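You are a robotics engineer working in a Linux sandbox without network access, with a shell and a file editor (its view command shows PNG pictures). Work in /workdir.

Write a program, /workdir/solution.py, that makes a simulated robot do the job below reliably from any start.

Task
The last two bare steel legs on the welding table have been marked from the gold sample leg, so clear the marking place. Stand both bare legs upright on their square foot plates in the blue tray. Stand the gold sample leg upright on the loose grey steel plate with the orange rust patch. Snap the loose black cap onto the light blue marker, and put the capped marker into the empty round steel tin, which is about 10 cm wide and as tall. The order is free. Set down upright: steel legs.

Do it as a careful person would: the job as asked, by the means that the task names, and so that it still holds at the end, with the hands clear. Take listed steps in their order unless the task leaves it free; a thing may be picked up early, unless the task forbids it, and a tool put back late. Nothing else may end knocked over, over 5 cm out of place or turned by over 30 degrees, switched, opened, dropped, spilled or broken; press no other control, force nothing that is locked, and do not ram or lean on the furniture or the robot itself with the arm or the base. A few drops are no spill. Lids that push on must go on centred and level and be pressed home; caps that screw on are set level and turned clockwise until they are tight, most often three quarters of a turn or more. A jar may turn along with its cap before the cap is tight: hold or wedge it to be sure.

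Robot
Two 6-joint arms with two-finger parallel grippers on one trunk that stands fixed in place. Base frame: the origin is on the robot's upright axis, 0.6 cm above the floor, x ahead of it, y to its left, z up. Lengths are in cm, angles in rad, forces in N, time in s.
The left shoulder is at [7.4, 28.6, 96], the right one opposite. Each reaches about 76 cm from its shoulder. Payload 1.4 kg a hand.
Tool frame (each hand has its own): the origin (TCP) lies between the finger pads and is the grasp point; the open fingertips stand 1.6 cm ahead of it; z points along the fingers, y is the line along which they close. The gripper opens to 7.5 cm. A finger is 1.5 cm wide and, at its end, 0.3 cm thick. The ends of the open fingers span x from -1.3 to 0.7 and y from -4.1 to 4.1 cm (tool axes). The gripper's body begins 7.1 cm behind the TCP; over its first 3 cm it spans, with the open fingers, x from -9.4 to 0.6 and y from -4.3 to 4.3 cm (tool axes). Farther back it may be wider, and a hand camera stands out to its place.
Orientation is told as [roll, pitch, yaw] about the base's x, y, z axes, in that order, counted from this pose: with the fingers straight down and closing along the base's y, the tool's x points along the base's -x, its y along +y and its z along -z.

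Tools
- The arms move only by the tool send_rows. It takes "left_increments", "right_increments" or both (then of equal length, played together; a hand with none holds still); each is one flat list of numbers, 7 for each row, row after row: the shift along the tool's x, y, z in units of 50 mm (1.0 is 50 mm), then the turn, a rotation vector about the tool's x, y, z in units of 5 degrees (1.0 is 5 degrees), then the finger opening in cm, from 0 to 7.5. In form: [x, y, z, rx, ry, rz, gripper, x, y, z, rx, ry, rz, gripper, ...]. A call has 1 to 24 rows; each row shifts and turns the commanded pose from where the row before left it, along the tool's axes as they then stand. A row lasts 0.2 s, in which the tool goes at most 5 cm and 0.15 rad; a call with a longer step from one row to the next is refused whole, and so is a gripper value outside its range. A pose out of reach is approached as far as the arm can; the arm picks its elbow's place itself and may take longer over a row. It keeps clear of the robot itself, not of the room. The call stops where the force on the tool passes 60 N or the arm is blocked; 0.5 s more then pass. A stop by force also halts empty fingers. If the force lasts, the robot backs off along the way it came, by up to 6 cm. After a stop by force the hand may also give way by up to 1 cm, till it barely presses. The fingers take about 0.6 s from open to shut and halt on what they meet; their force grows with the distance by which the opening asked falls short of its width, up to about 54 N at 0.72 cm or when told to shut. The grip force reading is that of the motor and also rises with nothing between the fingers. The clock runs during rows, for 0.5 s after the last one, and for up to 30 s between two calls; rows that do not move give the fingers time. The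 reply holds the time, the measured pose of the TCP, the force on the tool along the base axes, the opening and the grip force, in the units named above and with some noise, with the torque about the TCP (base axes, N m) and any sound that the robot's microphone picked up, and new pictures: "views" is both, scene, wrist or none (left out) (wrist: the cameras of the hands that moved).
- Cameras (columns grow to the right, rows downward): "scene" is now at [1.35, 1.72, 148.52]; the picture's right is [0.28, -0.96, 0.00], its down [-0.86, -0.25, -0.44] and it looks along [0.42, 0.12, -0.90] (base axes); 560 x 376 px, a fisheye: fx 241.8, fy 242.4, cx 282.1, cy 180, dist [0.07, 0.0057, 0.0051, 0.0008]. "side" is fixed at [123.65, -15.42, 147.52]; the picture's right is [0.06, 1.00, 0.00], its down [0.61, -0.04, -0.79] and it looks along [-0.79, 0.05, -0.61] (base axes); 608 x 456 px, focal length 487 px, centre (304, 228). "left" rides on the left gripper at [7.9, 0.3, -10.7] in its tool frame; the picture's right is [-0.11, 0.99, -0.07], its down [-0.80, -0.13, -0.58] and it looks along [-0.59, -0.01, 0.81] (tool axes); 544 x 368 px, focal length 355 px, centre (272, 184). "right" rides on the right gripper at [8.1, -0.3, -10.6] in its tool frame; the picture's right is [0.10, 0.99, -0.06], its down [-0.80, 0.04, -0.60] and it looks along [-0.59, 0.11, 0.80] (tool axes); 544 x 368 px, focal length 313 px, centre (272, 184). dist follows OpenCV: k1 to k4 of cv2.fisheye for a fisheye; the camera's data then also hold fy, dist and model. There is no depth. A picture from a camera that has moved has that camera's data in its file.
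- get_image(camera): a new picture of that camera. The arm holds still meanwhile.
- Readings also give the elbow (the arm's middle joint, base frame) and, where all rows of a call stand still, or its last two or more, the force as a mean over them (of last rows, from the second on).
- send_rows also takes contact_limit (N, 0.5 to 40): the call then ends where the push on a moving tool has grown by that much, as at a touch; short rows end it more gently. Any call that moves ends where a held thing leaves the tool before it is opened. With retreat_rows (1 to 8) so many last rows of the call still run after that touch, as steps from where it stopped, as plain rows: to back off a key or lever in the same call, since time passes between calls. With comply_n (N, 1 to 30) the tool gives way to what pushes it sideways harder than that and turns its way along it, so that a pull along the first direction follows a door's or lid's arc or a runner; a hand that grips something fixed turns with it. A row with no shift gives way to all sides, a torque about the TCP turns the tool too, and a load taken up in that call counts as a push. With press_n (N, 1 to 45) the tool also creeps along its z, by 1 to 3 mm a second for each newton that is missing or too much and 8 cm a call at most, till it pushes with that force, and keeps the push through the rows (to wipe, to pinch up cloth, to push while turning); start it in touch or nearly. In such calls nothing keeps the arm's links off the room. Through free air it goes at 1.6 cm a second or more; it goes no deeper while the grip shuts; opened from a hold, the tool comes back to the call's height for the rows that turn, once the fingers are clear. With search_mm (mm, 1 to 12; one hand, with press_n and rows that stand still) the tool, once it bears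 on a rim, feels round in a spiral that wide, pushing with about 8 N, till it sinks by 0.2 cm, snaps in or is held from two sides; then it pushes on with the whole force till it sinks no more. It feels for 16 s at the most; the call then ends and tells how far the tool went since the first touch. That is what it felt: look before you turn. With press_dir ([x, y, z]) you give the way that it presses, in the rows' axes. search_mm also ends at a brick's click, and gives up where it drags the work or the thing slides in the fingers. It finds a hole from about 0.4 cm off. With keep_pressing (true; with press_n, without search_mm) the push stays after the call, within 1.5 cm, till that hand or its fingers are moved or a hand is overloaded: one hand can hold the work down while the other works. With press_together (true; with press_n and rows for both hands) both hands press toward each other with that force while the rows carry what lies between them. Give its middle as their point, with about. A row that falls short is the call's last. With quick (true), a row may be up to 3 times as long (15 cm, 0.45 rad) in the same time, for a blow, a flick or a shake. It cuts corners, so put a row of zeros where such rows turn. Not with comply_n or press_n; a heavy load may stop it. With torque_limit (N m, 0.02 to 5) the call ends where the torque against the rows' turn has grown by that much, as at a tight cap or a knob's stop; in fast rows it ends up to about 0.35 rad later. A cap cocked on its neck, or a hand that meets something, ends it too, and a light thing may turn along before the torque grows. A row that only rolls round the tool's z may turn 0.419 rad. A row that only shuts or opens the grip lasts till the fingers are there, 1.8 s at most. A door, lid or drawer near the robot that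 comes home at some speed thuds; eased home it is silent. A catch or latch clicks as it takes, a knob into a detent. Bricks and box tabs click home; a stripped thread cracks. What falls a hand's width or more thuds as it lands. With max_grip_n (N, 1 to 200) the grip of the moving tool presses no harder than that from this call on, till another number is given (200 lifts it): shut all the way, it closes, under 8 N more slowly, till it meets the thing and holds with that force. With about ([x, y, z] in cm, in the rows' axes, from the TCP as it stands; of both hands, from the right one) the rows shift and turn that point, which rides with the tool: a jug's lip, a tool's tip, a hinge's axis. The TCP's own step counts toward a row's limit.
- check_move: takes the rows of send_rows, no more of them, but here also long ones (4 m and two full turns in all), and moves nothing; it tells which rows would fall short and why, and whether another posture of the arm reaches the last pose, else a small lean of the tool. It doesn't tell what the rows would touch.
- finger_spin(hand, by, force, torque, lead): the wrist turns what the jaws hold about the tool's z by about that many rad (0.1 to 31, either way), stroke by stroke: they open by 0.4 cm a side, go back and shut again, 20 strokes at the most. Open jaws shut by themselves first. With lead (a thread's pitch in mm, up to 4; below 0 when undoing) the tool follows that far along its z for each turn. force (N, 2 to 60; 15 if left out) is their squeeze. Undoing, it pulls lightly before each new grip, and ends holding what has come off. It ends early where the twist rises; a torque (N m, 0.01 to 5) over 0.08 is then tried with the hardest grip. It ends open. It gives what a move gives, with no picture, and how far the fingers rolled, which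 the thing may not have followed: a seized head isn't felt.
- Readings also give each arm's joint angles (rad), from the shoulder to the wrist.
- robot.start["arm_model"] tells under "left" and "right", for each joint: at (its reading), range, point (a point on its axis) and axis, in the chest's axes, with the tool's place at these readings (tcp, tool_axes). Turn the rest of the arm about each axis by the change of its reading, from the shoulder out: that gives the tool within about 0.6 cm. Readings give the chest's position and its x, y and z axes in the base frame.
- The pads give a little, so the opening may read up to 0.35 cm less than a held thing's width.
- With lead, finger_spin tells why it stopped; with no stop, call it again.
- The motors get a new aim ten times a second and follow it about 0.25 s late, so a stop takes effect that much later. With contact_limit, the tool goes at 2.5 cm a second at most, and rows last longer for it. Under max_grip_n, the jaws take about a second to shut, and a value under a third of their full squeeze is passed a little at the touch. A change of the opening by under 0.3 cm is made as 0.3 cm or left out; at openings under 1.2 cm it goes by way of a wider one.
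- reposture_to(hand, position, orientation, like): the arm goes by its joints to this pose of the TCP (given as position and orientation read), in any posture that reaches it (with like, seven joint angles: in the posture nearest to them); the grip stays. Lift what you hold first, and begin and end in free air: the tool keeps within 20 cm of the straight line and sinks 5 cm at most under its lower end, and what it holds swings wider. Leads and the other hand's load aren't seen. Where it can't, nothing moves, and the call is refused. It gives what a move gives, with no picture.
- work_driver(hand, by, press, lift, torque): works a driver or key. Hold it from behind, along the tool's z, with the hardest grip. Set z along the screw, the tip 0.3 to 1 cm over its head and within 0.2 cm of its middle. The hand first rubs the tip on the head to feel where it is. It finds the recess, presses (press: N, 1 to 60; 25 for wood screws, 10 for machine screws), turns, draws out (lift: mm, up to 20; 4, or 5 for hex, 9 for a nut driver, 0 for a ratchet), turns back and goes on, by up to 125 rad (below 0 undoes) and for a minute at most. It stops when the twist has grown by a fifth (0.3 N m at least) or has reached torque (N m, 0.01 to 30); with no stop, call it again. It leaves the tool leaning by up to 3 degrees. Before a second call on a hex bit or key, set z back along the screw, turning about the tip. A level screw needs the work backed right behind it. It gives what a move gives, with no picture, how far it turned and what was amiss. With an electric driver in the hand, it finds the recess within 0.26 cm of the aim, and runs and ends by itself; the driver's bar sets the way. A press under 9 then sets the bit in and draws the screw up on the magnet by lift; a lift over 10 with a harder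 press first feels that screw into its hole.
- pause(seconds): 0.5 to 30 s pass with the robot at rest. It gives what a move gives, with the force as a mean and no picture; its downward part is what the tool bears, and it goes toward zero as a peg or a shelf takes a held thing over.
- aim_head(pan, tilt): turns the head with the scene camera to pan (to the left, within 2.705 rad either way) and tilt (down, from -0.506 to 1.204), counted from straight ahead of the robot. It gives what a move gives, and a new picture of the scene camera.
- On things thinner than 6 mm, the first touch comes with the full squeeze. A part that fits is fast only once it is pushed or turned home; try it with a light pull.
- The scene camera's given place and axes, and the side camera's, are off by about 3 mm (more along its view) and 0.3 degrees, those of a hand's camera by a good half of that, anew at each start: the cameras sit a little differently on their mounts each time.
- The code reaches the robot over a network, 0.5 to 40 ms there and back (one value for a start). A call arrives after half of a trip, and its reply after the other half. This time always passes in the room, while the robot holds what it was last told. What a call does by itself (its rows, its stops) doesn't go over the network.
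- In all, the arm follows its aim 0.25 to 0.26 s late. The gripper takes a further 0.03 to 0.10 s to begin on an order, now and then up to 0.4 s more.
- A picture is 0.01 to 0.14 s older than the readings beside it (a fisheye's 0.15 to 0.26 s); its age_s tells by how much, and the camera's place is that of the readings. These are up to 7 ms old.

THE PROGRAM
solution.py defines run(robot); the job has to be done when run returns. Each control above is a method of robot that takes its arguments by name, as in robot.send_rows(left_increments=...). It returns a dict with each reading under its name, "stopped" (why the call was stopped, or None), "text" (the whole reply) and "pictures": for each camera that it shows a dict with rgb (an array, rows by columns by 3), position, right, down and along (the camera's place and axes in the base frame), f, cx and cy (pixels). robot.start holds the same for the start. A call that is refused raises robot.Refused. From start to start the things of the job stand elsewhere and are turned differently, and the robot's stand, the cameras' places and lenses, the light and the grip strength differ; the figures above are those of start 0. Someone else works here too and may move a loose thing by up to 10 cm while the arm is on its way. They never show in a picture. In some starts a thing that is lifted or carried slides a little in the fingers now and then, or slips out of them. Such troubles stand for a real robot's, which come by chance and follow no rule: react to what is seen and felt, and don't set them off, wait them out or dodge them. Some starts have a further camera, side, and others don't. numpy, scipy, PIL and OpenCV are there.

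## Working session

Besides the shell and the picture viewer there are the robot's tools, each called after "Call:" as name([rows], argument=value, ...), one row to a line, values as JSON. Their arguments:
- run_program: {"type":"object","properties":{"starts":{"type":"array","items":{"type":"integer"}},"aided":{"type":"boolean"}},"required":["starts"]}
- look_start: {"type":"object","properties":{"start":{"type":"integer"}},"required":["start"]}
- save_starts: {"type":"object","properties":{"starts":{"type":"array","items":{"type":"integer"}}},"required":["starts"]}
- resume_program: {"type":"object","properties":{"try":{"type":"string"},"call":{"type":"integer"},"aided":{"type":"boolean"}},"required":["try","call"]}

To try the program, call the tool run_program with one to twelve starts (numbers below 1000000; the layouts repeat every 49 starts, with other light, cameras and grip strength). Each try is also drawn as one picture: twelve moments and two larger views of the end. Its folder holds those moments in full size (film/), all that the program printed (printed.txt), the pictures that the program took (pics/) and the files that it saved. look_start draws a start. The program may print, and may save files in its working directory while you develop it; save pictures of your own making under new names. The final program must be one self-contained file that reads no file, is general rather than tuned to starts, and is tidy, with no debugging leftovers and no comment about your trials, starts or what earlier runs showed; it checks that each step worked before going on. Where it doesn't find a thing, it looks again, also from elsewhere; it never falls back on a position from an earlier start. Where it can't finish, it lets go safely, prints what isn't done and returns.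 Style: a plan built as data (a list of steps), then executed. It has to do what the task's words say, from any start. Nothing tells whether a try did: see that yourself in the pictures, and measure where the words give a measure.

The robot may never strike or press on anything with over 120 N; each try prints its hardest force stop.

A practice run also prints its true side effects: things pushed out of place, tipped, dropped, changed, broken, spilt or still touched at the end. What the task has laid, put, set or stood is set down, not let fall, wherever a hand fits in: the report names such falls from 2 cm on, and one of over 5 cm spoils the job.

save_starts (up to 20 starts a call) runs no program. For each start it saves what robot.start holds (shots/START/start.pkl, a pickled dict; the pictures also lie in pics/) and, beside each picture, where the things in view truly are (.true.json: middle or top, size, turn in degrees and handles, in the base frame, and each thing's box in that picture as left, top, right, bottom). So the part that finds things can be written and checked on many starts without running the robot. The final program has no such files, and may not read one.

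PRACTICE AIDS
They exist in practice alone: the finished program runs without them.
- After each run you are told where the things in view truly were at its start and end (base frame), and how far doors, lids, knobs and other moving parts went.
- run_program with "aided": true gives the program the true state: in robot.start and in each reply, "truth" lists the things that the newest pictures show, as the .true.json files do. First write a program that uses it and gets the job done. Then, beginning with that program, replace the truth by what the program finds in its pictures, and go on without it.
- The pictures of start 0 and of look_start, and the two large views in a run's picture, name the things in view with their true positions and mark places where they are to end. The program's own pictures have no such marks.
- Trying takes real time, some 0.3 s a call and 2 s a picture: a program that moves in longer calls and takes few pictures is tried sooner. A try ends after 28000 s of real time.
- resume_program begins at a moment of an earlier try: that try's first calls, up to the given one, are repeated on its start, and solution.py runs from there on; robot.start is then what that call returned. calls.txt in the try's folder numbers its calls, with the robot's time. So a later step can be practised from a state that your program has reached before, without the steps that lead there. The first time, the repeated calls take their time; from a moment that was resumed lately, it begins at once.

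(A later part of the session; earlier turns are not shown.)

```bash
cd /workdir && cat src/30_view.py src/35_estimate.py src/40_arm.py
```

```text
# ---------------------------------------------------------------- pictures

DIRECTIONS = 16


def sample(image, pixels):
    """Bilinear values of an image at any array of pixels; zero outside."""
    count = pixels.size // 2
    sheet = np.zeros((count // 256 + 1, 256, 2), np.float32)
    sheet.reshape(-1, 2)[:count] = pixels.reshape(-1, 2).clip(-9, 9999)
    values = cv2.remap(image, sheet, None, cv2.INTER_LINEAR).reshape(-1, *image.shape[2:])
    return values[:count].reshape(pixels.shape[:-1] + image.shape[2:])


def blurred(image, sigma):
    return cv2.GaussianBlur(image, (0, 0), sigma)


def told_pose(picture):
    axes = np.c_[picture["right"], picture["down"], picture["along"]]
    return frame(picture["position"], Rotation.from_matrix(axes).as_matrix())


class View:
    """A picture with its camera's model. Points are given to it in the camera's frame."""

    def __init__(self, camera, picture):
        self.camera, self.told_pose = camera, told_pose(picture)
        self.focal = np.array([picture["f"], picture.get("fy", picture["f"])])
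        self.centre = np.array([picture["cx"], picture["cy"]]) - 0.5
        self.fisheye = picture["dist"] if picture.get("model") == "fisheye" else None
        red, green, blue = cv2.split(np.log(np.asarray(picture["rgb"], np.float32) + 12))
        self.colour = cv2.merge([(red + green + blue) / 3, red - green, blue - green])
        self.table_colour = np.median(self.colour[::8, ::8], (0, 1))
        self.vivid = self.colour * np.float32([1, 2.5, 1.8])
        self.free = np.pad(np.ones(np.subtract(red.shape, 6), np.float32), 3)

    def pixels(self, points):
        if self.fisheye is None:
            gain = 1 / np.maximum(points[..., 2], 0.1)
        else:
            radius = np.hypot(points[..., 0], points[..., 1]) + 1e-9
            angle = np.arctan2(radius, points[..., 2])
            gain = angle * np.polyval([*self.fisheye[::-1], 1], angle * angle) / radius
        return points[..., :2] * gain[..., None] * self.focal + self.centre

    def mark(self, corners, free=0):
        """Leave out the part of the picture that a convex piece fills, or take it in again."""
        if corners[:, 2].min() > 1:
            hull = cv2.convexHull(self.pixels(corners).round().astype(np.int32))
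            cv2.fillConvexPoly(self.free, hull, free)

    def shows(self, points):
        return sample(self.free, self.pixels(points)) > 0.9

    @cached_property
    def edge_maps(self):
        """How much an edge of each direction stands out at each pixel: a broad map and a sharp one."""
        smooth = blurred(self.vivid, 0.7)
        right, down = cv2.Sobel(smooth, -1, 1, 0) / 8, cv2.Sobel(smooth, -1, 0, 1) / 8
        y, x = np.mgrid[-5:6, -5:6]
        maps = []
        for angle in np.arange(DIRECTIONS) * np.pi / DIRECTIONS:
            c, s = float(np.cos(angle)), float(np.sin(angle))
            streak = np.exp(-((x * c + y * s) / 3.5) ** 2 - ((y * c - x * s) / 0.8) ** 2)
            slope = cv2.filter2D(down * c - right * s, -1, streak / streak.sum())
            maps.append(np.einsum("ijk,ijk->ij", slope, slope))
        power = np.array(maps)
        strength = power / (power + 0.02 ** 2 + 0.5 * power.mean(0))
        broad = [blurred(cv2.dilate(layer, np.ones((3, 3))), 2) for layer in strength]
        return [np.array([(layer - cv2.blur(layer, (31, 31))) * self.free for layer in layers])
                for layers in (broad, strength)]

    def direction(self, edges):
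        x, y = np.moveaxis(np.diff(self.pixels(edges), axis=-2)[..., 0, :], -1, 0)
        return np.round(np.arctan2(y, x) / np.pi * DIRECTIONS).astype(int) % DIRECTIONS

    def response(self, middles, directions, sharp):
        column, row = np.moveaxis(self.pixels(middles) + 0.5, -1, 0)
        rows, columns = self.free.shape
        return self.edge_maps[sharp][directions, row.clip(0, rows - 1).astype(int),
                                     column.clip(0, columns - 1).astype(int)]

    def trace(self, edges, reach):
        """For each edge: its normal, how far along it the picture's edge lies, and how clear that is."""
        ends = self.pixels(edges)
        normals = unit(ends[:, 1] - ends[:, 0]) @ [[0, 1], [-1, 0]]
        points = ends[:, :1] + np.linspace(0.05, 0.95, 9)[:, None] * (ends[:, 1:] - ends[:, :1])
        offsets = span(reach + 1.5, 0.5)
        profiles = sample(self.vivid, points[:, :, None] + offsets[:, None] * normals[:, None, None]).mean(1)
        slopes = 2 * norm(ndimage.gaussian_filter1d(profiles, 1.1, 1, order=1), axis=-1)
        before, here, after = slopes[:, 2:-4], slopes[:, 3:-3], slopes[:, 4:-2]
        shifts = offsets[3:-3] + 0.25 * np.clip((before - after) / np.minimum(before - 2 * here + after, -1e-9), -1, 1)
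        clear = (here > before) * (here >= after) * here ** 2 / (
            here ** 2 + 0.02 ** 2 + 0.1 * here.max(1, keepdims=True) ** 2)
        best = np.arange(len(edges)), np.argmax(clear * np.exp(-(shifts / reach) ** 2), 1)
        return normals, shifts[best], clear[best] * (sample(self.free, points).mean(1) > 0.7)

    def level(self, points, measure, part):
        """The quantile of a measure of colour over each set of points; NaN where too few show."""
        pixels = self.pixels(points)
        shown = sample(self.free, pixels) > 0.9
        values = np.sort(np.where(shown, measure(sample(self.colour, pixels)), np.nan))
        level = np.take_along_axis(values, (part * shown.sum(-1, keepdims=True)).astype(int), -1)[..., 0]
        return np.where(shown.mean(-1) > 0.3, level, np.nan)

    def likeness(self, kind, poses):
        """How well the colours speak for a thing of this kind at each pose, up to 1."""
        scores = []
        for cue in kind.cues:
            marked, plain = (self.level(apply(poses, points), lambda colour: colour @ cue.tint, part)
                             for points, part in ((cue.marked, 0.35), (cue.plain, cue.part)))
            scores.append(np.nan_to_num(marked - plain, nan=0.3).clip(-0.5, 1))
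        return (np.mean(scores, 0) + np.min(scores, 0)) / 2

    def taper(self, pose):
        """How much more the shading changes toward the -x end of a cap at this pose than toward the other."""
        _, y, z = inv(pose)[:3, 3]
        bands = np.linspace((-1.9, 1.4, -1.0, 0.3), (-1.4, 1.9, -0.3, 1.0), 6).T
        x, angle = grid(bands.ravel(), np.arctan2(z, y) + span(0.75, 0.15)).T
        skin = np.c_[x, 0.7 * np.cos(angle), 0.7 * np.sin(angle)]
        outer, inner = sample(self.colour, self.pixels(apply(pose, skin)))[:, 0].reshape(2, 2, 6, -1).mean(2)
        behind, ahead = np.log(abs(outer - inner).mean(1) + 0.01)
        return behind - ahead

    def light_blue_in(self, pose):
        """How clearly the mouth of a tin at this pose shows a spot that is both lighter and bluer than the rest."""
        mouth = grid(span(4.2, 0.2), span(4.2, 0.2), [TIN_HEIGHT])
        colour = sample(blurred(self.colour, 1.5), self.pixels(apply(pose, mouth[norm(mouth[:, :2], axis=1) < 4.2])))
        brightness, red, blue = (colour - np.median(colour, 0)).T
        return np.quantile(np.minimum(brightness / 0.5, (blue - red) / 0.1), 0.99)

    def strangeness(self, colour):
        """How unlike the table a colour is, lit or in shade."""
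        brightness, red, blue = np.moveaxis(colour - self.table_colour, -1, 0)
        return norm([(brightness + 0.15) / 0.7, red / 0.09, blue / 0.11], axis=0)

    def scan(self, kind, camera, places, yaws, sharp):
        """For each yaw, the score and pose of the best of these neighbouring places."""
        to_camera, middle, trials = inv(camera), places.mean(0), []
        shifts = (places - middle) @ camera[:3, :3]
        for pose in flat(*middle, yaws):
            edges = apply(to_camera @ pose, kind.outline((inv(pose) @ camera)[:3, 3]))
            poses = shifted(to_camera @ pose, shifts)
            strange = self.level(apply(poses, kind.cues[0].plain), self.strangeness, 0.6)
            scores = (self.response(edges.mean(1) + shifts[:, None], self.direction(edges), sharp).sum(-1) / max(len(edges), 1)
                      + 0.3 * self.likeness(kind, poses) - 0.2 * (np.nan_to_num(strange, nan=1).clip(0.7, 2) - 0.7))
            trials.append((scores.max(), camera @ poses[scores.argmax()]))
        return trials


# ---------------------------------------------------------------- what isn't known exactly

class Estimate:
    """One Gaussian over the errors of cameras and arms, the table's height and the things' poses."""

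    def __init__(self):
        self.mean, self.covariance = np.zeros(0), np.zeros((0, 0))

    def add(self, spread):
        slots = np.arange(len(spread)) + len(self.mean)
        self.mean, self.covariance = np.pad(self.mean, (0, len(spread))), np.pad(self.covariance, (0, len(spread)))
        self.fade(slots, spread, 0)
        return slots

    def fade(self, slots, spread, kept):
        """Keep only this part of what is known about the slots."""
        self.mean[slots] *= kept
        self.covariance[slots] *= kept
        self.covariance[:, slots] *= kept
        self.loosen(slots, np.multiply(spread, np.sqrt(1 - kept ** 2)))

    def loosen(self, slots, spread):
        self.covariance[slots, slots] += np.square(spread)

    def slopes(self, function, state):
        """Derivatives of a function of stacked states; the first axis runs over the state."""
        return (function(state + 1e-5 * np.eye(len(state))) - function(state)) / 1e-5

    def weigh(self, state, rows, misses):
        """Mean and covariance given measurements of unit noise that are linear round the state."""
        shared = self.covariance @ rows.T
        gain = np.linalg.solve(rows @ shared + np.eye(len(rows)), shared.T).T
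        covariance = self.covariance - gain @ shared.T
        return self.mean + gain @ (misses + rows @ (state - self.mean)), (covariance + covariance.T) / 2

    def impose(self, function, noise):
        """Take in that a function of the state is zero within this noise."""
        rows = self.slopes(function, self.mean).T
        self.mean, self.covariance = self.weigh(self.mean, rows / noise, -function(self.mean) / noise)

    def explore(self, state, pixels, score):
        """The likely state near this one with the best score, sought along the directions
        that move the pixels most."""
        values, vectors = np.linalg.eigh(self.covariance)
        root = vectors * np.sqrt(values.clip(0))
        motion = self.slopes(pixels, state).reshape(len(state), -1).T @ root
        _, sizes, axes = np.linalg.svd(motion / np.sqrt(len(motion) / 2), full_matrices=False)
        sizes, axes = sizes[:6], axes[:6] @ root.T
        chance = np.random.default_rng(0)
        count = int(np.clip(60 * np.prod(np.maximum(sizes / 2, 1)), 300, 9000))
        trials = 1.4 * chance.normal(size=(count, len(sizes)))
        for step in (3, 2, 1.5, 1, 0.5, 0):
            merits = score(state + trials @ axes, step < 2) - 0.25 * dot(trials, trials)
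            best = trials[np.argsort(-merits)[:24]]
            trials = best + np.minimum(step / sizes, 0.7) * chance.normal(size=(20,) + best.shape)
            trials = np.vstack([best, *trials])
        return state + best[0] @ axes


# ---------------------------------------------------------------- the arms

STIFFNESS = np.array([8000.0, 8000, 8000, 1000, 1000, 1000])  # N cm per rad
FRICTION = np.array([4.5, 10, 7.5, 6.5, 6.5, 5.5]) / 1000  # rad by which a joint trails its command
JOINT_ERROR = (0.025, 0.035, 0.045, 0.055, 0.055, 0.05)
DRIFT = (0.15, 0.15, 0.15, 0.007, 0.007, 0.007)
OPEN = 7.5


class Setback(Exception):
    """Something didn't go as it should; the step is begun anew."""


class Link:
    """The robot, with its latest readings and the sounds heard so far."""

    def __init__(self, robot):
        self.robot, self.reading, self.sounds = robot, dict(robot.start), ""

    def call(self, name, **arguments):
        try:
            reply = getattr(self.robot, name)(**arguments)
        except self.robot.Refused as refusal:
            raise Setback(f"{name} was refused: {refusal}") from None
        self.reading.update(reply)
        self.sounds += str(reply.get("heard") or "")
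        return reply

    def drive(self, ways):
        """Command each of the arms through its poses, all in step."""
        for first in range(0, min(map(len, ways.values())), 24):
            reply = self.call("send_rows", **{arm.side + "_increments": arm.rows(poses[first:first + 24])
                                              for arm, poses in ways.items()})
            if reply["stopped"] or "out of reach" in reply["text"]:
                for arm in ways:
                    arm.halt()
                raise Setback(reply["stopped"] or "a pose was out of reach")


class Arm:
    """One arm. Its poses are true ones: the readings corrected by what the cameras have shown.
    The soft joints are commanded ahead of the goal by their friction and by the force to put out."""

    def __init__(self, link, estimate, side):
        self.link, self.estimate, self.side = link, estimate, side
        self.kinematics = Kinematics(link.reading, side)
        self.command = read_pose(link.reading, side)
        self.camera = inv(self.command) @ told_pose(link.reading["pictures"][side])
        self.goal = self.seen_from = self.angles
        self.opening, self.held = OPEN, None
        self.trim, self.drag, self.lead = np.zeros((3, 6))
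        self.unload()
        self.offsets, self.shift, self.drift = map(estimate.add, (JOINT_ERROR, [0.2] * 3, DRIFT))
        middle = hand_pose(self.kinematics.base + (44, 0, -16), 0, 0.3)
        angles = self.kinematics.angles(middle)
        estimate.impose(lambda state: (self.pose_at(angles, state) - middle)[..., :3, 3], 0.5)

    @property
    def angles(self):
        return self.kinematics.angles(read_pose(self.link.reading, self.side))

    @property
    def gap(self):
        return self.link.reading[self.side + "_finger_gap"]

    @property
    def pose(self):
        return self.pose_at(self.angles, self.estimate.mean)

    @property
    def aim(self):
        return self.pose_at(self.goal, self.estimate.mean)

    @property
    def error(self):
        return (self.pose - self.aim)[:3, 3]

    @property
    def softness(self):
        """How far the tool sinks under a newton."""
        return self.aim[2, 3] - self.pose_at(self.goal - self.give(self.goal), self.estimate.mean)[2, 3]

    def pose_at(self, angles, state):
        pose = self.kinematics.pose(angles + state[..., self.offsets])
        return shifted(pose, state[..., self.shift]) @ nudge(state[..., self.drift])

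    def angles_for(self, poses):
        state = self.estimate.mean
        poses = shifted(poses @ inv(nudge(state[self.drift])), -state[self.shift])
        return self.kinematics.angles(poses) - state[self.offsets]

    def balls(self, hand):
        return np.vstack([link_balls(self.kinematics, self.angles), carried(self.pose, hand)])

    def age(self):
        """Part of the readings' error changes with the posture."""
        self.estimate.fade(self.drift, DRIFT, 0.98 * np.exp(-norm(self.angles - self.seen_from)))
        self.seen_from = self.angles

    def unload(self):
        """The arm puts out the force lift at the lift point of its tool, along the lift way."""
        self.lift, self.lift_point, self.lift_way = 0.0, np.zeros(3), UP

    def give(self, angles):
        """How far each joint yields for a newton put out."""
        return self.kinematics.torques(angles + self.estimate.mean[self.offsets], self.lift_point, self.lift_way) / STIFFNESS

    def friction(self, angles):
        """It grows with the force put out and, at the shoulder, with the arm's reach."""
        reach = norm((self.kinematics.chain(angles)[0][3] - self.kinematics.base)[:2])
        return FRICTION * (1, reach / 34, 1, 1, 1, 1) * (1 + self.drag) + 0.07 * abs(self.lift * self.give(angles))

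    def commands(self, angles, lifts):
        angles = np.array(angles)
        return self.kinematics.pose(angles + self.trim + np.reshape(lifts, (-1, 1)) * self.give(angles))

    def rows(self, poses):
        steps, self.command = inv([self.command, *poses[:-1]]) @ poses, poses[-1]
        return np.c_[steps[:, :3, 3] / 5, turn_vector(steps[:, :3, :3]) / np.radians(5),
                     np.full(len(steps), self.opening)].ravel().tolist()

    def send(self, angles, lifts=None):
        stations = [self.command, *self.commands(angles, self.lift if lifts is None else lifts)]
        self.link.drive({self: np.vstack([straight(a, b, 4.4) for a, b in zip(stations, stations[1:])])})

    def halt(self):
        """Make the pose that the arm has got to its commanded one."""
        reading = self.link.reading
        self.command, self.goal = read_pose(reading, self.side), self.angles
        self.lift = max(self.lift, 0) * (self.gap > 0.6)
        self.link.call("reposture_to", hand=self.side, position=reading[self.side + "_position"],
                       orientation=reading[self.side + "_orientation"])

    def follow(self, poses, lift=None):
        """Go through the poses, while the upward force put out changes evenly to lift."""
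        stations = self.angles_for(np.array(poses))
        kept = np.exp(-(norm(stations[-1] - self.goal) / 0.6) ** 2)
        self.trim, self.drag, self.lead = kept * self.trim, kept * self.drag, 0
        commands = []
        for previous, angles in zip([self.angles, *stations], stations):
            self.lead = np.clip(self.lead + (angles - previous) / 0.003, -1, 1)
            commands.append(angles + self.lead * self.friction(angles))
        lift = self.lift if lift is None else lift
        lifts = np.r_[np.linspace(self.lift, lift, len(commands) + 1)[1:], [lift] * 3]
        self.goal, self.lift = stations[-1], lift
        self.send(commands + [commands[-1]] * 2 + [self.goal], lifts)

    def move(self, pose, step=1.5, lift=None):
        self.follow(straight(self.aim, pose, step), lift)

    def settle(self, tolerance=0.1, learning=(0.2, 0.4, 0.4, 0.4, 0.4, 0.4)):
        """Jog the joints that miss the goal. What they miss is put down in part to an offset, the trim,
        and in part to more or less friction, the drag."""
        for part in learning:
            distance, angle = apart(self.pose, self.aim)
            if max(distance, 12 * angle) < tolerance:
                break
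            miss = self.goal - self.angles
            self.trim = np.clip(self.trim + part * miss, -0.025, 0.025)
            self.drag = np.clip(self.drag + part * miss * self.lead / FRICTION, -0.8, 1)
            self.lead = np.clip(miss / 0.0015, -1, 1)
            jog = self.goal + self.lead * self.friction(self.goal)
            self.send([jog, jog, self.goal])

    def weigh(self):
        """Match the force put out to the load, by how far the tool hangs below its aim."""
        for _ in range(3):
            self.settle(0.4, (0, 0))
            if abs(self.error[2]) < 0.3:
                break
            self.follow([self.aim] * 2, np.clip(self.lift - 0.8 * self.error[2] / self.softness, 2, 14))

    def fingers(self, opening):
        self.opening = opening
        self.send([self.goal] * 5)

    def touch(self, distance, doubt=2.0):
        """Go down by about this distance till something holds the tool up, and rest there; False if nothing does.
        What the tool stays behind is taken off the force put out, so that it keeps its slant."""
        weight, level = self.lift, self.aim[2, 3] - distance
        bearing = 1.3 + 0.25 * weight * self.softness
        while self.aim[2, 3] > level - doubt:
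            self.move(shifted(self.aim, -np.clip(self.aim[2, 3] - level, 0.55 * bearing, 3) * UP), 0.6)
            lag = self.error[2]
            self.goal, self.lift = self.angles_for(shifted(self.aim, lag * UP)), self.lift - lag / self.softness
            if (weight - self.lift) * self.softness > bearing and lag > 0.35 * bearing:
                self.send([self.goal], np.array([max(self.lift, 0)]))
                self.lift = max(self.lift, 0)
                return True
        self.lift = weight
        return False
```

```bash
cd /workdir && cat src/50_scene.py
```

```text
# ---------------------------------------------------------------- the scene

TABLE_GUESS, TABLE_DOUBT = 72.0, 1.5
REACH = 91
HEAD_TILT = 0.95
HEAD_ERROR = (0.3, 0.3, 0.5, 0.006, 0.006, 0.006)
FINGER_HULLS = [np.vstack([grid((0.9, -1), (-0.1, 0.55), [1.9]), grid((1.1, -4.5), (-0.1, 1.0), [-1.2])]),
                np.vstack([grid((1.1, -4.5), (-0.1, 1.0), [-1.2]), grid([1.4], (-0.1, 3), (-4.3, -6.6)),
                           grid([-9.4], (-0.1, 3), (-5.1, -6.6))])]
PALM_CORNERS = grid((-9.4, 0.8), (-4.6, 4.6), (-6.4, -9))
BALL_CORNERS = unit(grid(*[(-1, 0, 1)] * 3))


def best_first(trials):
    return sorted(trials, key=lambda trial: -trial[0])


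class Thing:
    """A thing of the job. Its pose is kept from the table top, or from the hand that holds it."""

    def __init__(self, scene, name, kind):
        self.scene, self.name, self.kind = scene, name, kind
        self.slots, self.size = scene.estimate.add(np.ones(6)), scene.estimate.add([0.015])
        self.local = self.holder = self.grasp = self.last_seen = None
        self.sure, self.right_way_round = False, 0.0

    @property
    def known(self):
        return self.local is not None

    @property
    def heavy(self):
        return self.kind.grip.weight > 0

    @property
    def pose(self):
        return self.pose_in(self.scene.estimate.mean)

    @property
    def place(self):
        return self.pose[:3, 3]

    @property
    def solids(self):
        pose = self.pose
        return [solid.at(pose) for solid in self.kind.solids]

    def pose_in(self, state):
        if self.holder:
            parent = self.holder.pose_at(self.holder.angles, state)
        else:
            parent = frame((TABLE_GUESS + state[..., self.scene.height]) * UP)
        return parent @ self.local @ nudge(state[..., self.slots])

    def lose(self):
        if self.holder:
            self.holder.held = None
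        self.local, self.holder, self.sure = None, None, False

    def rests(self, pose, doubt):
        """Note that the thing rests at about this place."""
        self.lose()
        self.local = flat(*pose[:2, 3], self.scene.floor_at(pose[:2, 3]) + self.kind.rest, yaw_of(pose))
        self.scene.estimate.fade(self.slots, (doubt, doubt, 0.04, 0.004, 0.004, doubt / 8), 0)

    def left(self, doubt):
        """Note that the thing has left the fingers."""
        self.rests(self.pose, doubt)
        self.last_seen = self.pose

    def held_by(self, arm, grasp):
        """Note that the arm holds the thing by this pose of the tool in the thing's frame."""
        self.lose()
        self.local, self.holder, arm.held = inv(grasp), arm, self
        self.grasp = norm(self.kind.grip.grasps - grasp, axis=(1, 2)).argmin()
        self.scene.estimate.fade(self.slots, (0.4, 0.05, 0.12, 0, 0.03, 0.015), 0)

    def slid(self, distance):
        """Note that a leg hangs this much lower in the fingers, as far as its post allows."""
        spare = self.heavy * max(LEG_HEIGHT - inv(self.local)[2, 3], 0)
        self.local = inv(self.holder.pose) @ shifted(self.pose, -min(distance, spare) * UP)

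    def unmoved(self, state):
        """Whether the thing would rest where it was last seen or left."""
        return self.last_seen is not None and np.less(apart(self.last_seen, self.pose_in(state)), (1.8, 0.15)).all()

    def weigh_direction(self, evidence):
        """Take in how much a picture speaks for its lying this way round."""
        self.right_way_round = 0.4 * abs(self.right_way_round) + evidence
        if self.right_way_round < 0:
            self.rests(self.pose @ flat(0, 0, 0, np.pi), 0.3)


@dataclass
class Match:
    """How a thing fits a picture, and the estimate that would follow from it."""
    thing: Thing
    local: np.ndarray
    mean: np.ndarray
    covariance: np.ndarray
    shown: float = 0.0
    merit: float = 0.0

    @property
    def good(self):
        return self.merit > 0.42

    @property
    def weight(self):
        return self.shown * (self.merit - 0.3)

    def believe(self):
        estimate = self.thing.scene.estimate
        self.thing.local, estimate.mean, estimate.covariance = self.local, self.mean.copy(), self.covariance.copy()


class Scene:
    """Where the things are, as the pictures have shown them."""

    def __init__(self, link, kinds):
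        self.link, self.estimate = link, Estimate()
        self.height = self.estimate.add([TABLE_DOUBT])
        self.head = np.array(link.reading["pictures"]["scene"]["position"])
        self.ahead = turn(link.reading["head pan, tilt"][0] * UP) @ (55, 0, TABLE_GUESS)
        self.arms = {side: Arm(link, self.estimate, side) for side in SIDES}
        self.mounts = {side: self.estimate.add([0.15] * 3 + [0.003] * 3) for side in SIDES}
        self.mounts["scene"] = self.estimate.add(HEAD_ERROR)
        self.things = {name: Thing(self, name, kind) for name, kind in kinds.items()}

    @property
    def table(self):
        return TABLE_GUESS + self.estimate.mean[self.height[0]]

    def resting(self, but=()):
        return [thing for thing in self.things.values() if thing.known and not thing.holder and thing not in but]

    def middle(self):
        """The middle of the things; till one is found, where the head faced at the start."""
        return np.mean([thing.place for thing in self.resting()] or [self.ahead], 0)

    def solids(self, but=()):
        return TRUNK + [solid for thing in self.things.values() if thing.known and thing not in but
                        for solid in thing.solids]

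    def supports_at(self, place):
        foot = np.array([*place[:2], self.table + 0.1])
        return [thing for thing in self.resting() if thing.kind.floor and thing.solids[-1].distance(foot) < 0.2]

    def floor_at(self, place):
        """How far over the table a thing at this place stands."""
        return max([thing.kind.floor for thing in self.supports_at(place)], default=0)

    def stacked_with(self, thing):
        return [other for other in self.resting(but=[thing])
                if other in self.supports_at(thing.place) or thing in self.supports_at(other.place)]

    def intrudes(self, thing, state):
        """Whether the thing would reach into one whose place is sure."""
        if not thing.kind.grip:
            return False
        solids = [solid for other in self.resting(but=[thing]) if other.sure for solid in other.solids]
        balls = np.vstack([thing.kind.grip.balls * (part, part, 1, 1) for part in (1, 0.75, 0.5)])
        return clearance(carried(thing.pose_in(state)[None], balls), solids)[0] < -0.62

    def space(self, arm, opening, floor=-np.inf, but=()):
        """The free space for an arm among the things."""
        return Space(arm.kinematics, self.estimate.mean[arm.offsets], self.solids(but), floor, opening)

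    def space_now(self, arm, floor):
        """The free space for an arm as it is, with what it holds."""
        space = self.space(arm, max(arm.gap, arm.opening), floor, but=[arm.held])
        if arm.held:
            space.load = carried(arm.held.local, arm.held.kind.grip.balls)
        return space

    def felt_table(self, arm):
        """Take in that this arm's fingertips rest on the table."""
        _, tilt, lean = hand_turns(arm.pose)
        angles, drop = arm.angles, fingertip_drop(tilt) + abs(lean) * arm.gap / 2
        arm.age()
        self.estimate.impose(
            lambda state: arm.pose_at(angles, state)[..., 2, 3:] - drop - TABLE_GUESS - state[..., self.height], 0.15)

    def camera_pose(self, view, state):
        pose = view.told_pose @ nudge(state[..., self.mounts[view.camera]])
        if view.camera in SIDES:
            arm = self.arms[view.camera]
            angles = arm.angles
            pose = arm.pose_at(angles, state) @ inv(arm.kinematics.pose(angles)) @ pose
        return pose

    def relative(self, view, thing, state):
        """From the thing's frame, at its true size, to the camera's."""
        sizing = 1 + state[..., None, thing.size] * (1, 1, 1, 0)
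        return inv(self.camera_pose(view, state)) @ thing.pose_in(state) * sizing

    def face(self, place):
        pan, tilt = self.link.reading["head pan, tilt"]
        wanted = float(np.arctan2(place[1], place[0]))
        if abs(pan - wanted) > 0.45 or abs(tilt - HEAD_TILT) > 0.1:
            self.link.call("aim_head", pan=wanted, tilt=HEAD_TILT)
            self.estimate.fade(self.mounts["scene"], HEAD_ERROR, 0.9)

    def view(self, camera, in_front=()):
        """A new picture, with the robot's own parts left out, except behind the things known to be in front."""
        if camera == "scene":
            self.face(in_front[-1].place if in_front else self.middle())
        view = View(camera, self.link.call("get_image", camera=camera)["pictures"][camera])
        to_camera = inv(self.camera_pose(view, self.estimate.mean))
        own = self.arms.get(camera)
        for near in (False, True):
            for arm in (arm for arm in self.arms.values() if (arm is own) == near):
                arm.age()
                fingers = [(hull + (0, arm.gap / 2, 0)) * (1, sign, 1) for hull in FINGER_HULLS for sign in (-1, 1)]
                for corners in fingers + [PALM_CORNERS]:
                    view.mark(apply(to_camera @ arm.pose, corners))
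                for ball in arm.balls(PALM_BALLS)[:6 if near else None]:
                    view.mark(apply(to_camera, ball[:3] + min(ball[3], 5) * BALL_CORNERS))
            for thing in (thing for thing in in_front if (thing.holder is own) == near):
                length, width, _ = thing.kind.solids[0].half + (0.4 if near else 1.0)
                start = -length if near else inv(thing.local)[0, 3] + 1.6
                view.mark(apply(to_camera @ thing.pose, grid((start, length), (-width, width), (-width, width))), free=1)
        top = apply(to_camera, self.middle() + grid(span(40, 2), span(40, 2), [0]))
        top = top[view.shows(top) & ~SHELF.at(to_camera).hides(top, np.zeros(3))]
        if len(top):
            view.table_colour = np.median(sample(view.colour, view.pixels(top)), 0)
        return view

    def edges(self, view, thing, state):
        """The thing's edges that nothing else hides, and how many its whole outline has."""
        to_thing = inv(thing.pose_in(state))
        eye = (to_thing @ self.camera_pose(view, state))[:3, 3]
        outline = thing.kind.outline(eye)
        return unhidden(outline, [solid.at(to_thing) for solid in self.solids(but=[thing])], eye), len(outline)

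    def align(self, view, things, state):
        """The likely state in which these things' outlines lie best on the picture's edges."""
        parts, directions = [], []
        for thing in things:
            edges, relative = self.edges(view, thing, state)[0], self.relative(view, thing, state)
            edges = edges[(abs(view.pixels(apply(relative, edges.mean(1))) - view.centre) < view.centre + 30).all(1)]
            if len(edges):
                parts.append((thing, edges.mean(1)))
                directions.extend(view.direction(apply(relative, edges)))
        if len(directions) < 8:
            return state

        def middles(states):
            return np.concatenate([apply(self.relative(view, thing, states), points) for thing, points in parts], -2)

        return self.estimate.explore(state, lambda states: view.pixels(middles(states)),
                                     lambda states, sharp: view.response(middles(states), directions, sharp).sum(-1))

    def match(self, view, thing, state):
        """Fit one thing to the picture, beginning near this state."""
        match = Match(thing, thing.local, self.align(view, [thing], state), self.estimate.covariance)
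        edges, whole = self.edges(view, thing, match.mean)
        middles = edges.mean(1)
        for reach in (3, 2, 1.5, 1.5):
            relative = self.relative(view, thing, match.mean)
            seen = apply(relative, edges)
            shown = view.shows(seen.mean(1)).sum()
            if shown < 8:
                return match
            normals, shifts, clear = view.trace(seen, reach)
            slopes = self.estimate.slopes(
                lambda states: view.pixels(apply(self.relative(view, thing, states), middles)), match.mean)
            noise = 0.4 + 0.04 * view.focal[0] / norm(seen.mean(1), axis=1)
            fitting = clear / (1 + (shifts / (reach * noise)) ** 4)
            weights = np.sqrt(fitting * min(1, 20 / shown)) / noise
            match.mean, match.covariance = self.estimate.weigh(
                match.mean, (dot(slopes, normals) * weights).T, shifts * weights)
        support = fitting + view.response(seen.mean(1), view.direction(seen), True)
        match.shown = shown / whole
        match.merit = (support.sum() / 2 / (shown + 3) + 0.06 * view.likeness(thing.kind, relative)
                       + 0.04 * thing.unmoved(match.mean))
        return match

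    def check(self, view, things=None):
        """Bring the estimate up to date with a picture; tells how these things, or all resting ones, match it."""
        things = things or self.resting()
        for thing in self.resting():
            self.estimate.loosen(thing.slots, (0.08, 0.08, 0, 0, 0, 0.01))
        state = self.align(view, things, self.estimate.mean)
        matches = {thing: self.match(view, thing, state) for thing in things}
        for thing in sorted(matches, key=lambda thing: -matches[thing].merit * matches[thing].shown):
            if matches[thing].shown:
                matches[thing] = self.match(view, thing, state)
            if matches[thing].good:
                matches[thing].believe()
                state = self.estimate.mean
        return matches

    def guesses(self, view, thing, around, radius, rivals):
        """Scores and poses, best first, where the picture looks most like the thing, clear of the rivals."""
        kind, camera = thing.kind, self.camera_pose(view, self.estimate.mean)
        step = 0.4 if view.camera in SIDES else 0.7
        places = grid(around[0] + span(radius, step), around[1] + span(radius, step), [self.table + kind.rest])
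        reach = np.min([norm(places - arm.kinematics.base, axis=1) for arm in self.arms.values()], 0)
        places = places[(reach < REACH) & (norm((places - around)[:, :2], axis=1) < radius)]
        places = places[view.shows(apply(inv(camera), places)) & ~SHELF.hides(places, camera[:3, 3])]
        for rival in rivals:
            places = places[norm(places - rival.place, axis=1) > rival.kind.core + kind.core]
        first = replace(kind, cues=kind.cues[:1])
        likeness = [view.likeness(first, inv(camera) @ shifted(flat(0, 0, 0, yaw), places))
                    for yaw in np.arange(0, kind.period, 0.5)]
        places = places[np.max(likeness, 0) > 0.2]
        tiles, tile_of = np.unique(places // (17 * step), axis=0, return_inverse=True)
        rough = best_first(trial for tile in range(len(tiles)) for trial in best_first(
            view.scan(kind, camera, places[tile_of == tile], np.arange(0, kind.period, 0.3 * step), False))[:10])
        shifts, turns = step * grid(span(1.2, 0.3), span(1.2, 0.3), [0]), step * span(0.2, 0.1)
        fine = [best_first(view.scan(kind, camera, pose[:3, 3] + shifts, yaw_of(pose) + turns, True))[0]
                for _, pose in rough[:80]]
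        found = []
        for score, pose in best_first((score - 0.003 * norm(pose[:3, 3] - around), pose) for score, pose in fine):
            if all(norm((pose - better)[:3, 3]) > radius / 8 for _, better in found):
                found.append((score, pose))
        return found

    def seek(self, view, thing, around, radius, match=None):
        """Look for a better place for the thing than this match gives it; tells the best match."""
        before = Match(thing, thing.local, self.estimate.mean.copy(), self.estimate.covariance.copy())
        twins = [other for other in self.resting(but=[thing]) if other.kind.outline is thing.kind.outline]
        best, sure, least = before, thing.sure, match.weight + 0.03 if match else 0
        starts = [(pose, 1.0) for _, pose in self.guesses(view, thing, around, radius, twins)[:4]]
        if thing.last_seen is not None and not (match and match.good and thing.unmoved(match.mean)):
            starts += [(thing.last_seen, doubt) for doubt in (0.7, 3.0)]
        for pose, doubt in starts:
            if before.local is not None:
                known = yaw_of(before.local)
                pose = flat(*pose[:3, 3], known + wrap(yaw_of(pose) - known, thing.kind.period))
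            thing.rests(pose, doubt)
            trial = self.match(view, thing, self.estimate.mean)
            free = all(apart(twin.pose, thing.pose_in(trial.mean))[0] > 8 for twin in twins)
            if (trial.merit > 0.46 and trial.shown > 0.55 and trial.weight > least
                    and free and not self.intrudes(thing, trial.mean)):
                best, sure, least = trial, False, trial.weight
        best.believe()
        thing.sure = sure
        return match if match and best is before else best

    def update(self, camera, wanted=None):
        """Take a picture and follow the things in it, also where they have been moved, singly or as a stack."""
        view = self.view(camera)
        matches = self.check(view)
        for thing in matches:
            match, stack, before = matches[thing], self.stacked_with(thing), thing.pose
            waits = any(other.kind is TRAY and not matches[other].good for other in stack)
            if thing is wanted or match.shown > 0.5 and match.merit < 0.4 and not waits:
                match = matches[thing] = self.seek(view, thing, thing.place, 14, match)
            for other in stack if apart(before, thing.pose)[0] > 1.5 else ():
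                if not matches[other].good:
                    other.rests(thing.pose @ inv(before) @ other.pose, 0.8)
                    other.last_seen = other.pose
                    matches.update(self.check(view, [other]))
            if thing.kind is CAP and match.good and match.shown > 0.9:
                relative = self.relative(view, thing, self.estimate.mean)
                if relative[2, 3] < 45:
                    thing.weigh_direction(view.taper(relative))
        return matches
```

```bash
cd /workdir && cat src/60_plan.py src/75_joint.py
```

```text
# ---------------------------------------------------------------- choosing grasps and places

LIFT = 3.0
OVER_ALL = LEG_HEIGHT + 1
CAP_ON_MARKER = flat(SEATED, 0, 0, np.pi)
HARDEST_PRESS = 42
MOST_GIVE = 0.47  # rad; a joint that stays much farther behind its command counts as blocked
FOOT_CORNERS = grid((-4.8, 4.8), (-4.8, 4.8), [0])


def backed(poses, distance=7.0):
    """The tool drawn back and up from a grasp."""
    return shifted(poses, distance * unit(0.5 * UP - poses[..., :3, 2]))


@dataclass
class Goals:
    """Poses that a thing may be given, with their costs; it comes down to them from the hover height."""
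    poses: np.ndarray
    costs: np.ndarray
    hover: float = LIFT
    opening: float = None

    def __post_init__(self):
        usable = np.isfinite(self.costs)
        self.poses, self.costs = self.poses[usable], self.costs[usable]


@dataclass
class Choice:
    """A way to take a thing; with a stop, it is set down at one of those places and taken anew."""
    cost: float
    thing: Thing
    arm: Arm
    grasp: np.ndarray
    stop: Goals = None


def foot_gaps(first, second):
    """The gap between the feet of two legs, for each pair of their poses."""
    def one_way(a, b):
        corners = apply(inv(a)[:, None] @ b, FOOT_CORNERS)[..., :2]
        return np.maximum(corners.min(-2), -corners.max(-2)).max(-1) - 4.8
    return np.maximum(one_way(first, second), one_way(second, first).T)


class Planner:
    """Weighs the ways to take and to leave things. Cost tables run over arm, grasp and pose."""

    def __init__(self, scene):
        self.scene, self.arms = scene, list(scene.arms.values())
        self.ground, self.chance = None, np.random.default_rng(0)

    def note_ground(self):
        """Between the places where the things have been seen to stand, there is table."""
        feet = [thing.place + thing.kind.core * ring(1, 1, 0) for thing in self.scene.resting()]
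        self.ground = ConvexHull(np.vstack(feet)[:, :2])

    def inland(self, points):
        """How far within the known ground the outermost of each set of points lies."""
        return -(points[..., :2] @ self.ground.equations[:, :2].T + self.ground.equations[:, 2]).max((-1, -2))

    def on_table(self, thing, step=4.0):
        places = grid(*(np.arange(low, high, step) for low, high in zip(self.ground.min_bound, self.ground.max_bound)))
        poses = flat(*places.T[..., None], self.scene.table + thing.kind.rest, np.arange(0, 6.2, 0.3)).reshape(-1, 4, 4)
        inland = self.inland(carried(poses, thing.kind.grip.balls))
        costs = 0.4 * pinch(inland, -1, 3) if thing.heavy else 2 * pinch(inland, -6, 3)
        spots = Goals(poses, costs + 0.03 * norm(poses[:, :3, 3] - thing.place, axis=1))
        room = clearance(carried(spots.poses, thing.kind.grip.balls), self.scene.solids(but=[thing]))
        return Goals(spots.poses, spots.costs + pinch(room, 1.5, 4.5))

    def on_support(self, leg, support, poses, costs, hover):
        poses = support.pose @ poses
        room = clearance(carried(poses, leg.kind.grip.balls), self.scene.solids(but=[leg, support]))
        return Goals(poses, costs + pinch(room, 0.6, 3), hover, 5.0)

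    def on_plate(self, leg, plate):
        x, y, yaw = grid(span(3, 1.5), span(1.2, 1.2), np.arange(24) * np.pi / 12).T
        poses = flat(x, y, PLATE_TOP, yaw)
        overhang = (abs(apply(poses, FOOT_CORNERS)[..., :2]) - (7.5, 5.5)).max((1, 2))
        return self.on_support(leg, plate, poses, 5 * (overhang + 0.7) + 0.5 * abs(x), LIFT)

    def in_tray(self, leg, tray):
        x, y, yaw = grid((-7.5, -6, -3, 0, 3, 6, 7.5), (-5.4, -3, 0, 3, 5.4), np.arange(24) * np.pi / 12).T
        poses = flat(x, y, TRAY_FLOOR, yaw)
        margin = ((13.5, 10.5) - abs(apply(poses, FOOT_CORNERS)[..., :2])).min((1, 2))
        return self.on_support(leg, tray, poses, 1.5 * pinch(margin, 0.2, 2.4), 6.0)

    def sharing_tray(self, leg, tray, next_leg):
        """Places in the tray, each dearer by the best place that it leaves for the next leg."""
        goals, later = self.in_tray(leg, tray), self.in_tray(next_leg, tray)
        leaving = self.leaving(next_leg, later)
        taking = self.taking(next_leg)
        costs = (leaving + np.minimum(taking, next_leg.kind.grip.costs + 4)[..., None]).min((0, 1))
        left = (costs + pinch(foot_gaps(goals.poses, later.poses), 0.9, 3)).min(1)
        return replace(goals, costs=goals.costs + np.minimum(left, 30) - min(left.min(), 30))

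    def in_tin(self, tin):
        """The capped marker standing aslant on the tin's floor, on either end."""
        yaw, slope, flipped = grid(np.arange(0, 6.2, 0.26), (1.05, 1.2, 1.35), (0, 1)).T
        from_end = flat(np.where(flipped, CAPPED_END, MARKER_HALF), 0, 0, np.pi * flipped)
        foot = frame((-2.2, 0, TIN_FLOOR + 0.8), turn(np.outer(-slope, (0, 1, 0))))
        return Goals(tin.pose @ flat(0, 0, 0, yaw) @ foot @ from_end, 4 * (slope - 1.05), TIN_HEIGHT + 1, 3.0)

    def strain(self, arm, thing, grasps, goals):
        """The cost, by grasp and goal, of having the hand there and of coming and going."""
        tools = (goals.poses @ grasps[:, None]).reshape(-1, 4, 4)
        ways = np.stack([tools, backed(tools), shifted(tools, goals.hover * UP)], 1)
        space = self.scene.space(arm, goals.opening or thing.kind.grip.opening, but=[thing])
        return space.strain(ways).reshape(len(grasps), -1) + goals.costs

    def leaving(self, thing, goals, grasps=None):
        grasps = thing.kind.grip.grasps if grasps is None else grasps
        return np.array([self.strain(arm, thing, grasps, goals) for arm in self.arms])

    def taking(self, thing):
        if thing.holder:
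            costs = np.full((len(self.arms), len(thing.kind.grip.grasps)), np.inf)
            costs[self.arms.index(thing.holder), thing.grasp] = 0
            return costs
        return self.leaving(thing, Goals(thing.pose[None], np.zeros(1)))[..., 0] + thing.kind.grip.costs

    def capping(self, marker, cap):
        """For each way to share out marker and cap between the arms, what each grasp costs:
        they are held square, near the back, with the hands leaning away from each other."""
        costs = []
        for thing, back, least_tilt in ((marker, -3, 0.0), (cap, 0, 0.2)):
            grip = thing.kind.grip
            heading, tilt, _ = hand_turns(grip.grasps)
            fit = (abs(heading) < 0.1) & (grip.costs < ROUGH) & (grip.grasps[:, 0, 3] < back)
            costs.append(np.where(fit, 0.5 * pinch(tilt, least_tilt, 0.5), np.inf))
        only = np.where(np.eye(2), 0, np.inf)[..., None]
        return [(costs[0] + first, costs[1] + second) for first, second in (only, only[::-1])]

    def meeting(self, marker, cap):
        """Poses, high over all things, in which the two hands hold the cap seated on the marker.
        The hands stand off to either side of the head's line of sight, and so clear of each other."""
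        x, y, z, yaw, slope = grid((28, 34, 40), span(12, 6), (7, 13), span(0.6, 0.2), span(0.4, 0.2)).T
        yaw = yaw - np.sign(marker.holder.kinematics.base[1]) * np.pi / 2
        axes = flat(x, y, self.scene.table + OVER_ALL + z, yaw) @ nudge(np.outer(slope, (0, 0, 0, 0, 1, 0)))
        _, beside, above = apply(inv(axes), [self.scene.head])[:, 0].T
        rolls = np.outer((-1, 1), np.arange(0.7, 1.55, 0.1)).reshape(-1, 1)
        poses = axes @ nudge((rolls - np.arctan2(beside, above))[..., None] * (0, 0, 0, 1, 0, 0))
        tools, costs = [], []
        for thing, seats, play in ((marker, poses, (-4, 4)), (cap, poses @ CAP_ON_MARKER, [])):
            arm, seats = thing.holder, seats.reshape(-1, 4, 4)
            space = self.scene.space(arm, OPEN, self.scene.table + OVER_ALL, but=[marker, cap])
            ways = seats[:, None] @ frame([(0, 0, 0), *grid([-5], play, play)]) @ inv(thing.local)
            angles = arm.kinematics.angles(ways[:, 0])
            give = HARDEST_PRESS * arm.kinematics.torques(angles, thing.local[:3, 3], seats[:, :3, 0]) / STIFFNESS
            strain = (space.strain(ways) + pinch(space.margin(angles + give), -0.03, 0.1)
                      + 14 * np.maximum(abs(give).max(1), MOST_GIVE))
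            tools.append(ways[:, 0].reshape(poses.shape))
            costs.append(strain.reshape(len(rolls), -1))
        joints = apply(axes, [(SEATED, 0, 0)])
        sights = joints[:, 0] - self.scene.head
        behind = self.scene.head + sights * (self.scene.table - self.scene.head[2]) / sights[:, 2:]
        backdrop = np.any([solid.hides(behind, self.scene.head) for solid in self.scene.solids(but=[marker, cap])], 0)
        by_place = 1.5 * backdrop - 0.1 * self.inland(joints).clip(-15, 0) + self.chance.uniform(0, 0.6, len(axes))
        costs = ((costs[0] + by_place)[:, None] + costs[1] + 0.5 * pinch(abs(rolls), 0.6, 1.3)
                 + np.where(rolls * rolls.T < 0, 0, np.inf)[..., None])
        first, second, axis = cheapest(costs, "place for the hands to meet")
        return tools[0][first, axis], tools[1][second, axis]

    def choose(self, thing, finish):
        """The best way to take the thing, given what it costs to finish with each arm and grasp."""
        taking = self.taking(thing)
        costs, stop = taking + finish, None
        least = taking.min() + (finish + thing.kind.grip.costs).min() + 2.5
        if costs.min() > least:
            spots = self.on_table(thing, 6.0 if thing.heavy else 4.0)
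            between = self.leaving(thing, replace(spots, costs=0 * spots.costs))
            onward = (between + (finish + thing.kind.grip.costs)[..., None]).min((0, 1)) + spots.costs + 2.5
            relayed = taking + (between + onward).min(-1, initial=np.inf)
            if relayed.min() < costs.min():
                costs, stop = relayed, replace(spots, costs=onward)
        arm, grasp = np.unravel_index(costs.argmin(), costs.shape)
        return Choice(costs.min(), thing, self.arms[arm], thing.kind.grip.grasps[grasp], stop)


def cheapest(costs, what):
    if not np.isfinite(costs).any():
        raise Setback(f"there is no {what}")
    return np.unravel_index(costs.argmin(), costs.shape)


# ---------------------------------------------------------------- putting the cap on

TIP_AT_MOUTH = MARKER_HALF + CAP_HALF
SHOWINGS = [(2.5, 5, -4.5), (2.5, -5, -4.5), (2.5, 0, 0), (1.5, 0, 0)]  # the marker's tip, from the cap's mouth


class Joint:
    """Marker and cap, each in one hand and facing each other."""

    def __init__(self, scene, marker, cap):
        self.scene, self.marker, self.cap, self.arm = scene, marker, cap, marker.holder

    @property
    def distance(self):
        return dot(self.cap.place - self.marker.place, self.marker.pose[:3, 0])

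    @property
    def offset(self):
        """How far the marker's nose lies beside the cap's axis."""
        return apply(inv(self.cap.pose) @ self.marker.pose, [(SHOULDER + 1, 0, 0)])[0] * (0, 1, 1)

    def lined_up(self, tip):
        """The pose of the marker's hand that sets it parallel to the cap, with its tip here from the mouth."""
        marker, cap = self.marker.pose, self.cap.pose
        rotation = turn(np.cross(cap[:3, 0], marker[:3, 0])) @ marker[:3, :3]
        return frame(apply(cap, [np.add(tip, (TIP_AT_MOUTH, 0, 0))])[0], rotation) @ inv(marker) @ self.arm.pose

    def line_up(self):
        """Show the marker to the cameras on both sides of the cap and before it."""
        for tip in SHOWINGS:
            self.arm.move(self.lined_up(tip), 0.6)
            self.arm.settle(0.2)
            seen = False
            for camera in ("scene", self.cap.holder.side):
                view = self.scene.view(camera, [self.marker, self.cap])
                self.scene.check(view)
                seen |= self.scene.check(view, [self.marker, self.cap])[self.marker].good
        if not seen:
            raise Setback("the marker isn't seen before the cap")

    def enter(self, aside):
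        """Push the nose lightly into the cap, this far off its middle, and wag it; tells whether it went in."""
        for distance in (1.6, 1.0, 0.5):
            self.arm.move(self.lined_up(aside + (distance, 0, 0)), 0.3)
            self.arm.settle(0.15 * distance, [0.4] * 4)
        home, axes = self.lined_up(aside + (SEATED - TIP_AT_MOUTH - 1.3, 0, 0)), self.cap.pose[:3, :3]
        self.arm.move(home, 0.3)
        for stroke in range(14):
            if self.distance < SEATED + 0.8:
                return self.distance > SEATED - 0.6 and norm(self.offset) < 0.7
            swing = axes @ (0, np.cos(1.2 * stroke), np.sin(1.2 * stroke)) * (0.5 + 0.05 * stroke)
            self.arm.follow(shifted(home, np.outer(np.sin(np.linspace(0, 2 * np.pi, 20)), swing)))
        return False

    def insert(self):
        """Where the nose slips past the cap, it is aimed more to the other side."""
        aside = np.zeros(3)
        for _ in range(4):
            if self.enter(aside):
                return
            aside = 0.6 * aside - 0.22 * unit(self.offset)
        raise Setback("the marker's nose didn't find into the cap")

    def squeeze(self, force, rocking=0.0):
        """Have both hands push toward each other with this force, while the marker rocks round the joint."""
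        count, other = int(abs(force - self.arm.lift) + 300 * rocking) + 3, self.cap.holder
        forces, phase = np.linspace((self.arm.lift, 0), (force, np.pi), count).T
        tilts = rocking * np.sin(phase)[:, None] * np.c_[0 * phase, np.cos(3 * phase + force), np.sin(3 * phase + force)]
        pivot = self.marker.local @ flat(SHOULDER + 1, 0, 0, 0)
        rocked = self.arm.angles_for(self.arm.aim @ pivot @ frame(np.zeros(3), turn(tilts)) @ inv(pivot))
        self.scene.link.drive({self.arm: self.arm.commands(rocked, forces),
                               other: other.commands([other.goal] * count, forces)})
        self.arm.lift = other.lift = force

    def press(self):
        """Press till the cap snaps on, and try it with a light pull."""
        link, hardest = self.scene.link, HARDEST_PRESS
        link.sounds = ""
        for thing in (self.marker, self.cap):
            arm = thing.holder
            arm.goal, arm.lift_point, arm.lift_way = arm.angles, thing.local[:3, 3], thing.pose[:3, 0]
            hardest = min(hardest, MOST_GIVE / abs(arm.give(arm.goal)).max())
        for force in np.minimum(np.arange(2.5, hardest + 7.5, 2.5), hardest):
            self.squeeze(force, 0.04 * (force > 14))
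            if "snap" in link.sounds or self.distance < SEATED - 0.8 - 0.05 * force:
                break
        self.squeeze(0)
        before = self.distance
        self.squeeze(-2)
        holds = self.distance < before + 0.7
        self.squeeze(0)
        if not (holds and "snap" in link.sounds):
            raise Setback("the cap didn't snap on")

    def make(self):
        self.line_up()
        drawn_back = self.lined_up((3, 0, 0))
        try:
            self.insert()
            self.press()
        except Setback:
            self.unload()
            self.arm.move(drawn_back, 0.5)
            raise
        self.unload()

    def unload(self):
        for thing in (self.marker, self.cap):
            thing.holder.unload()
```

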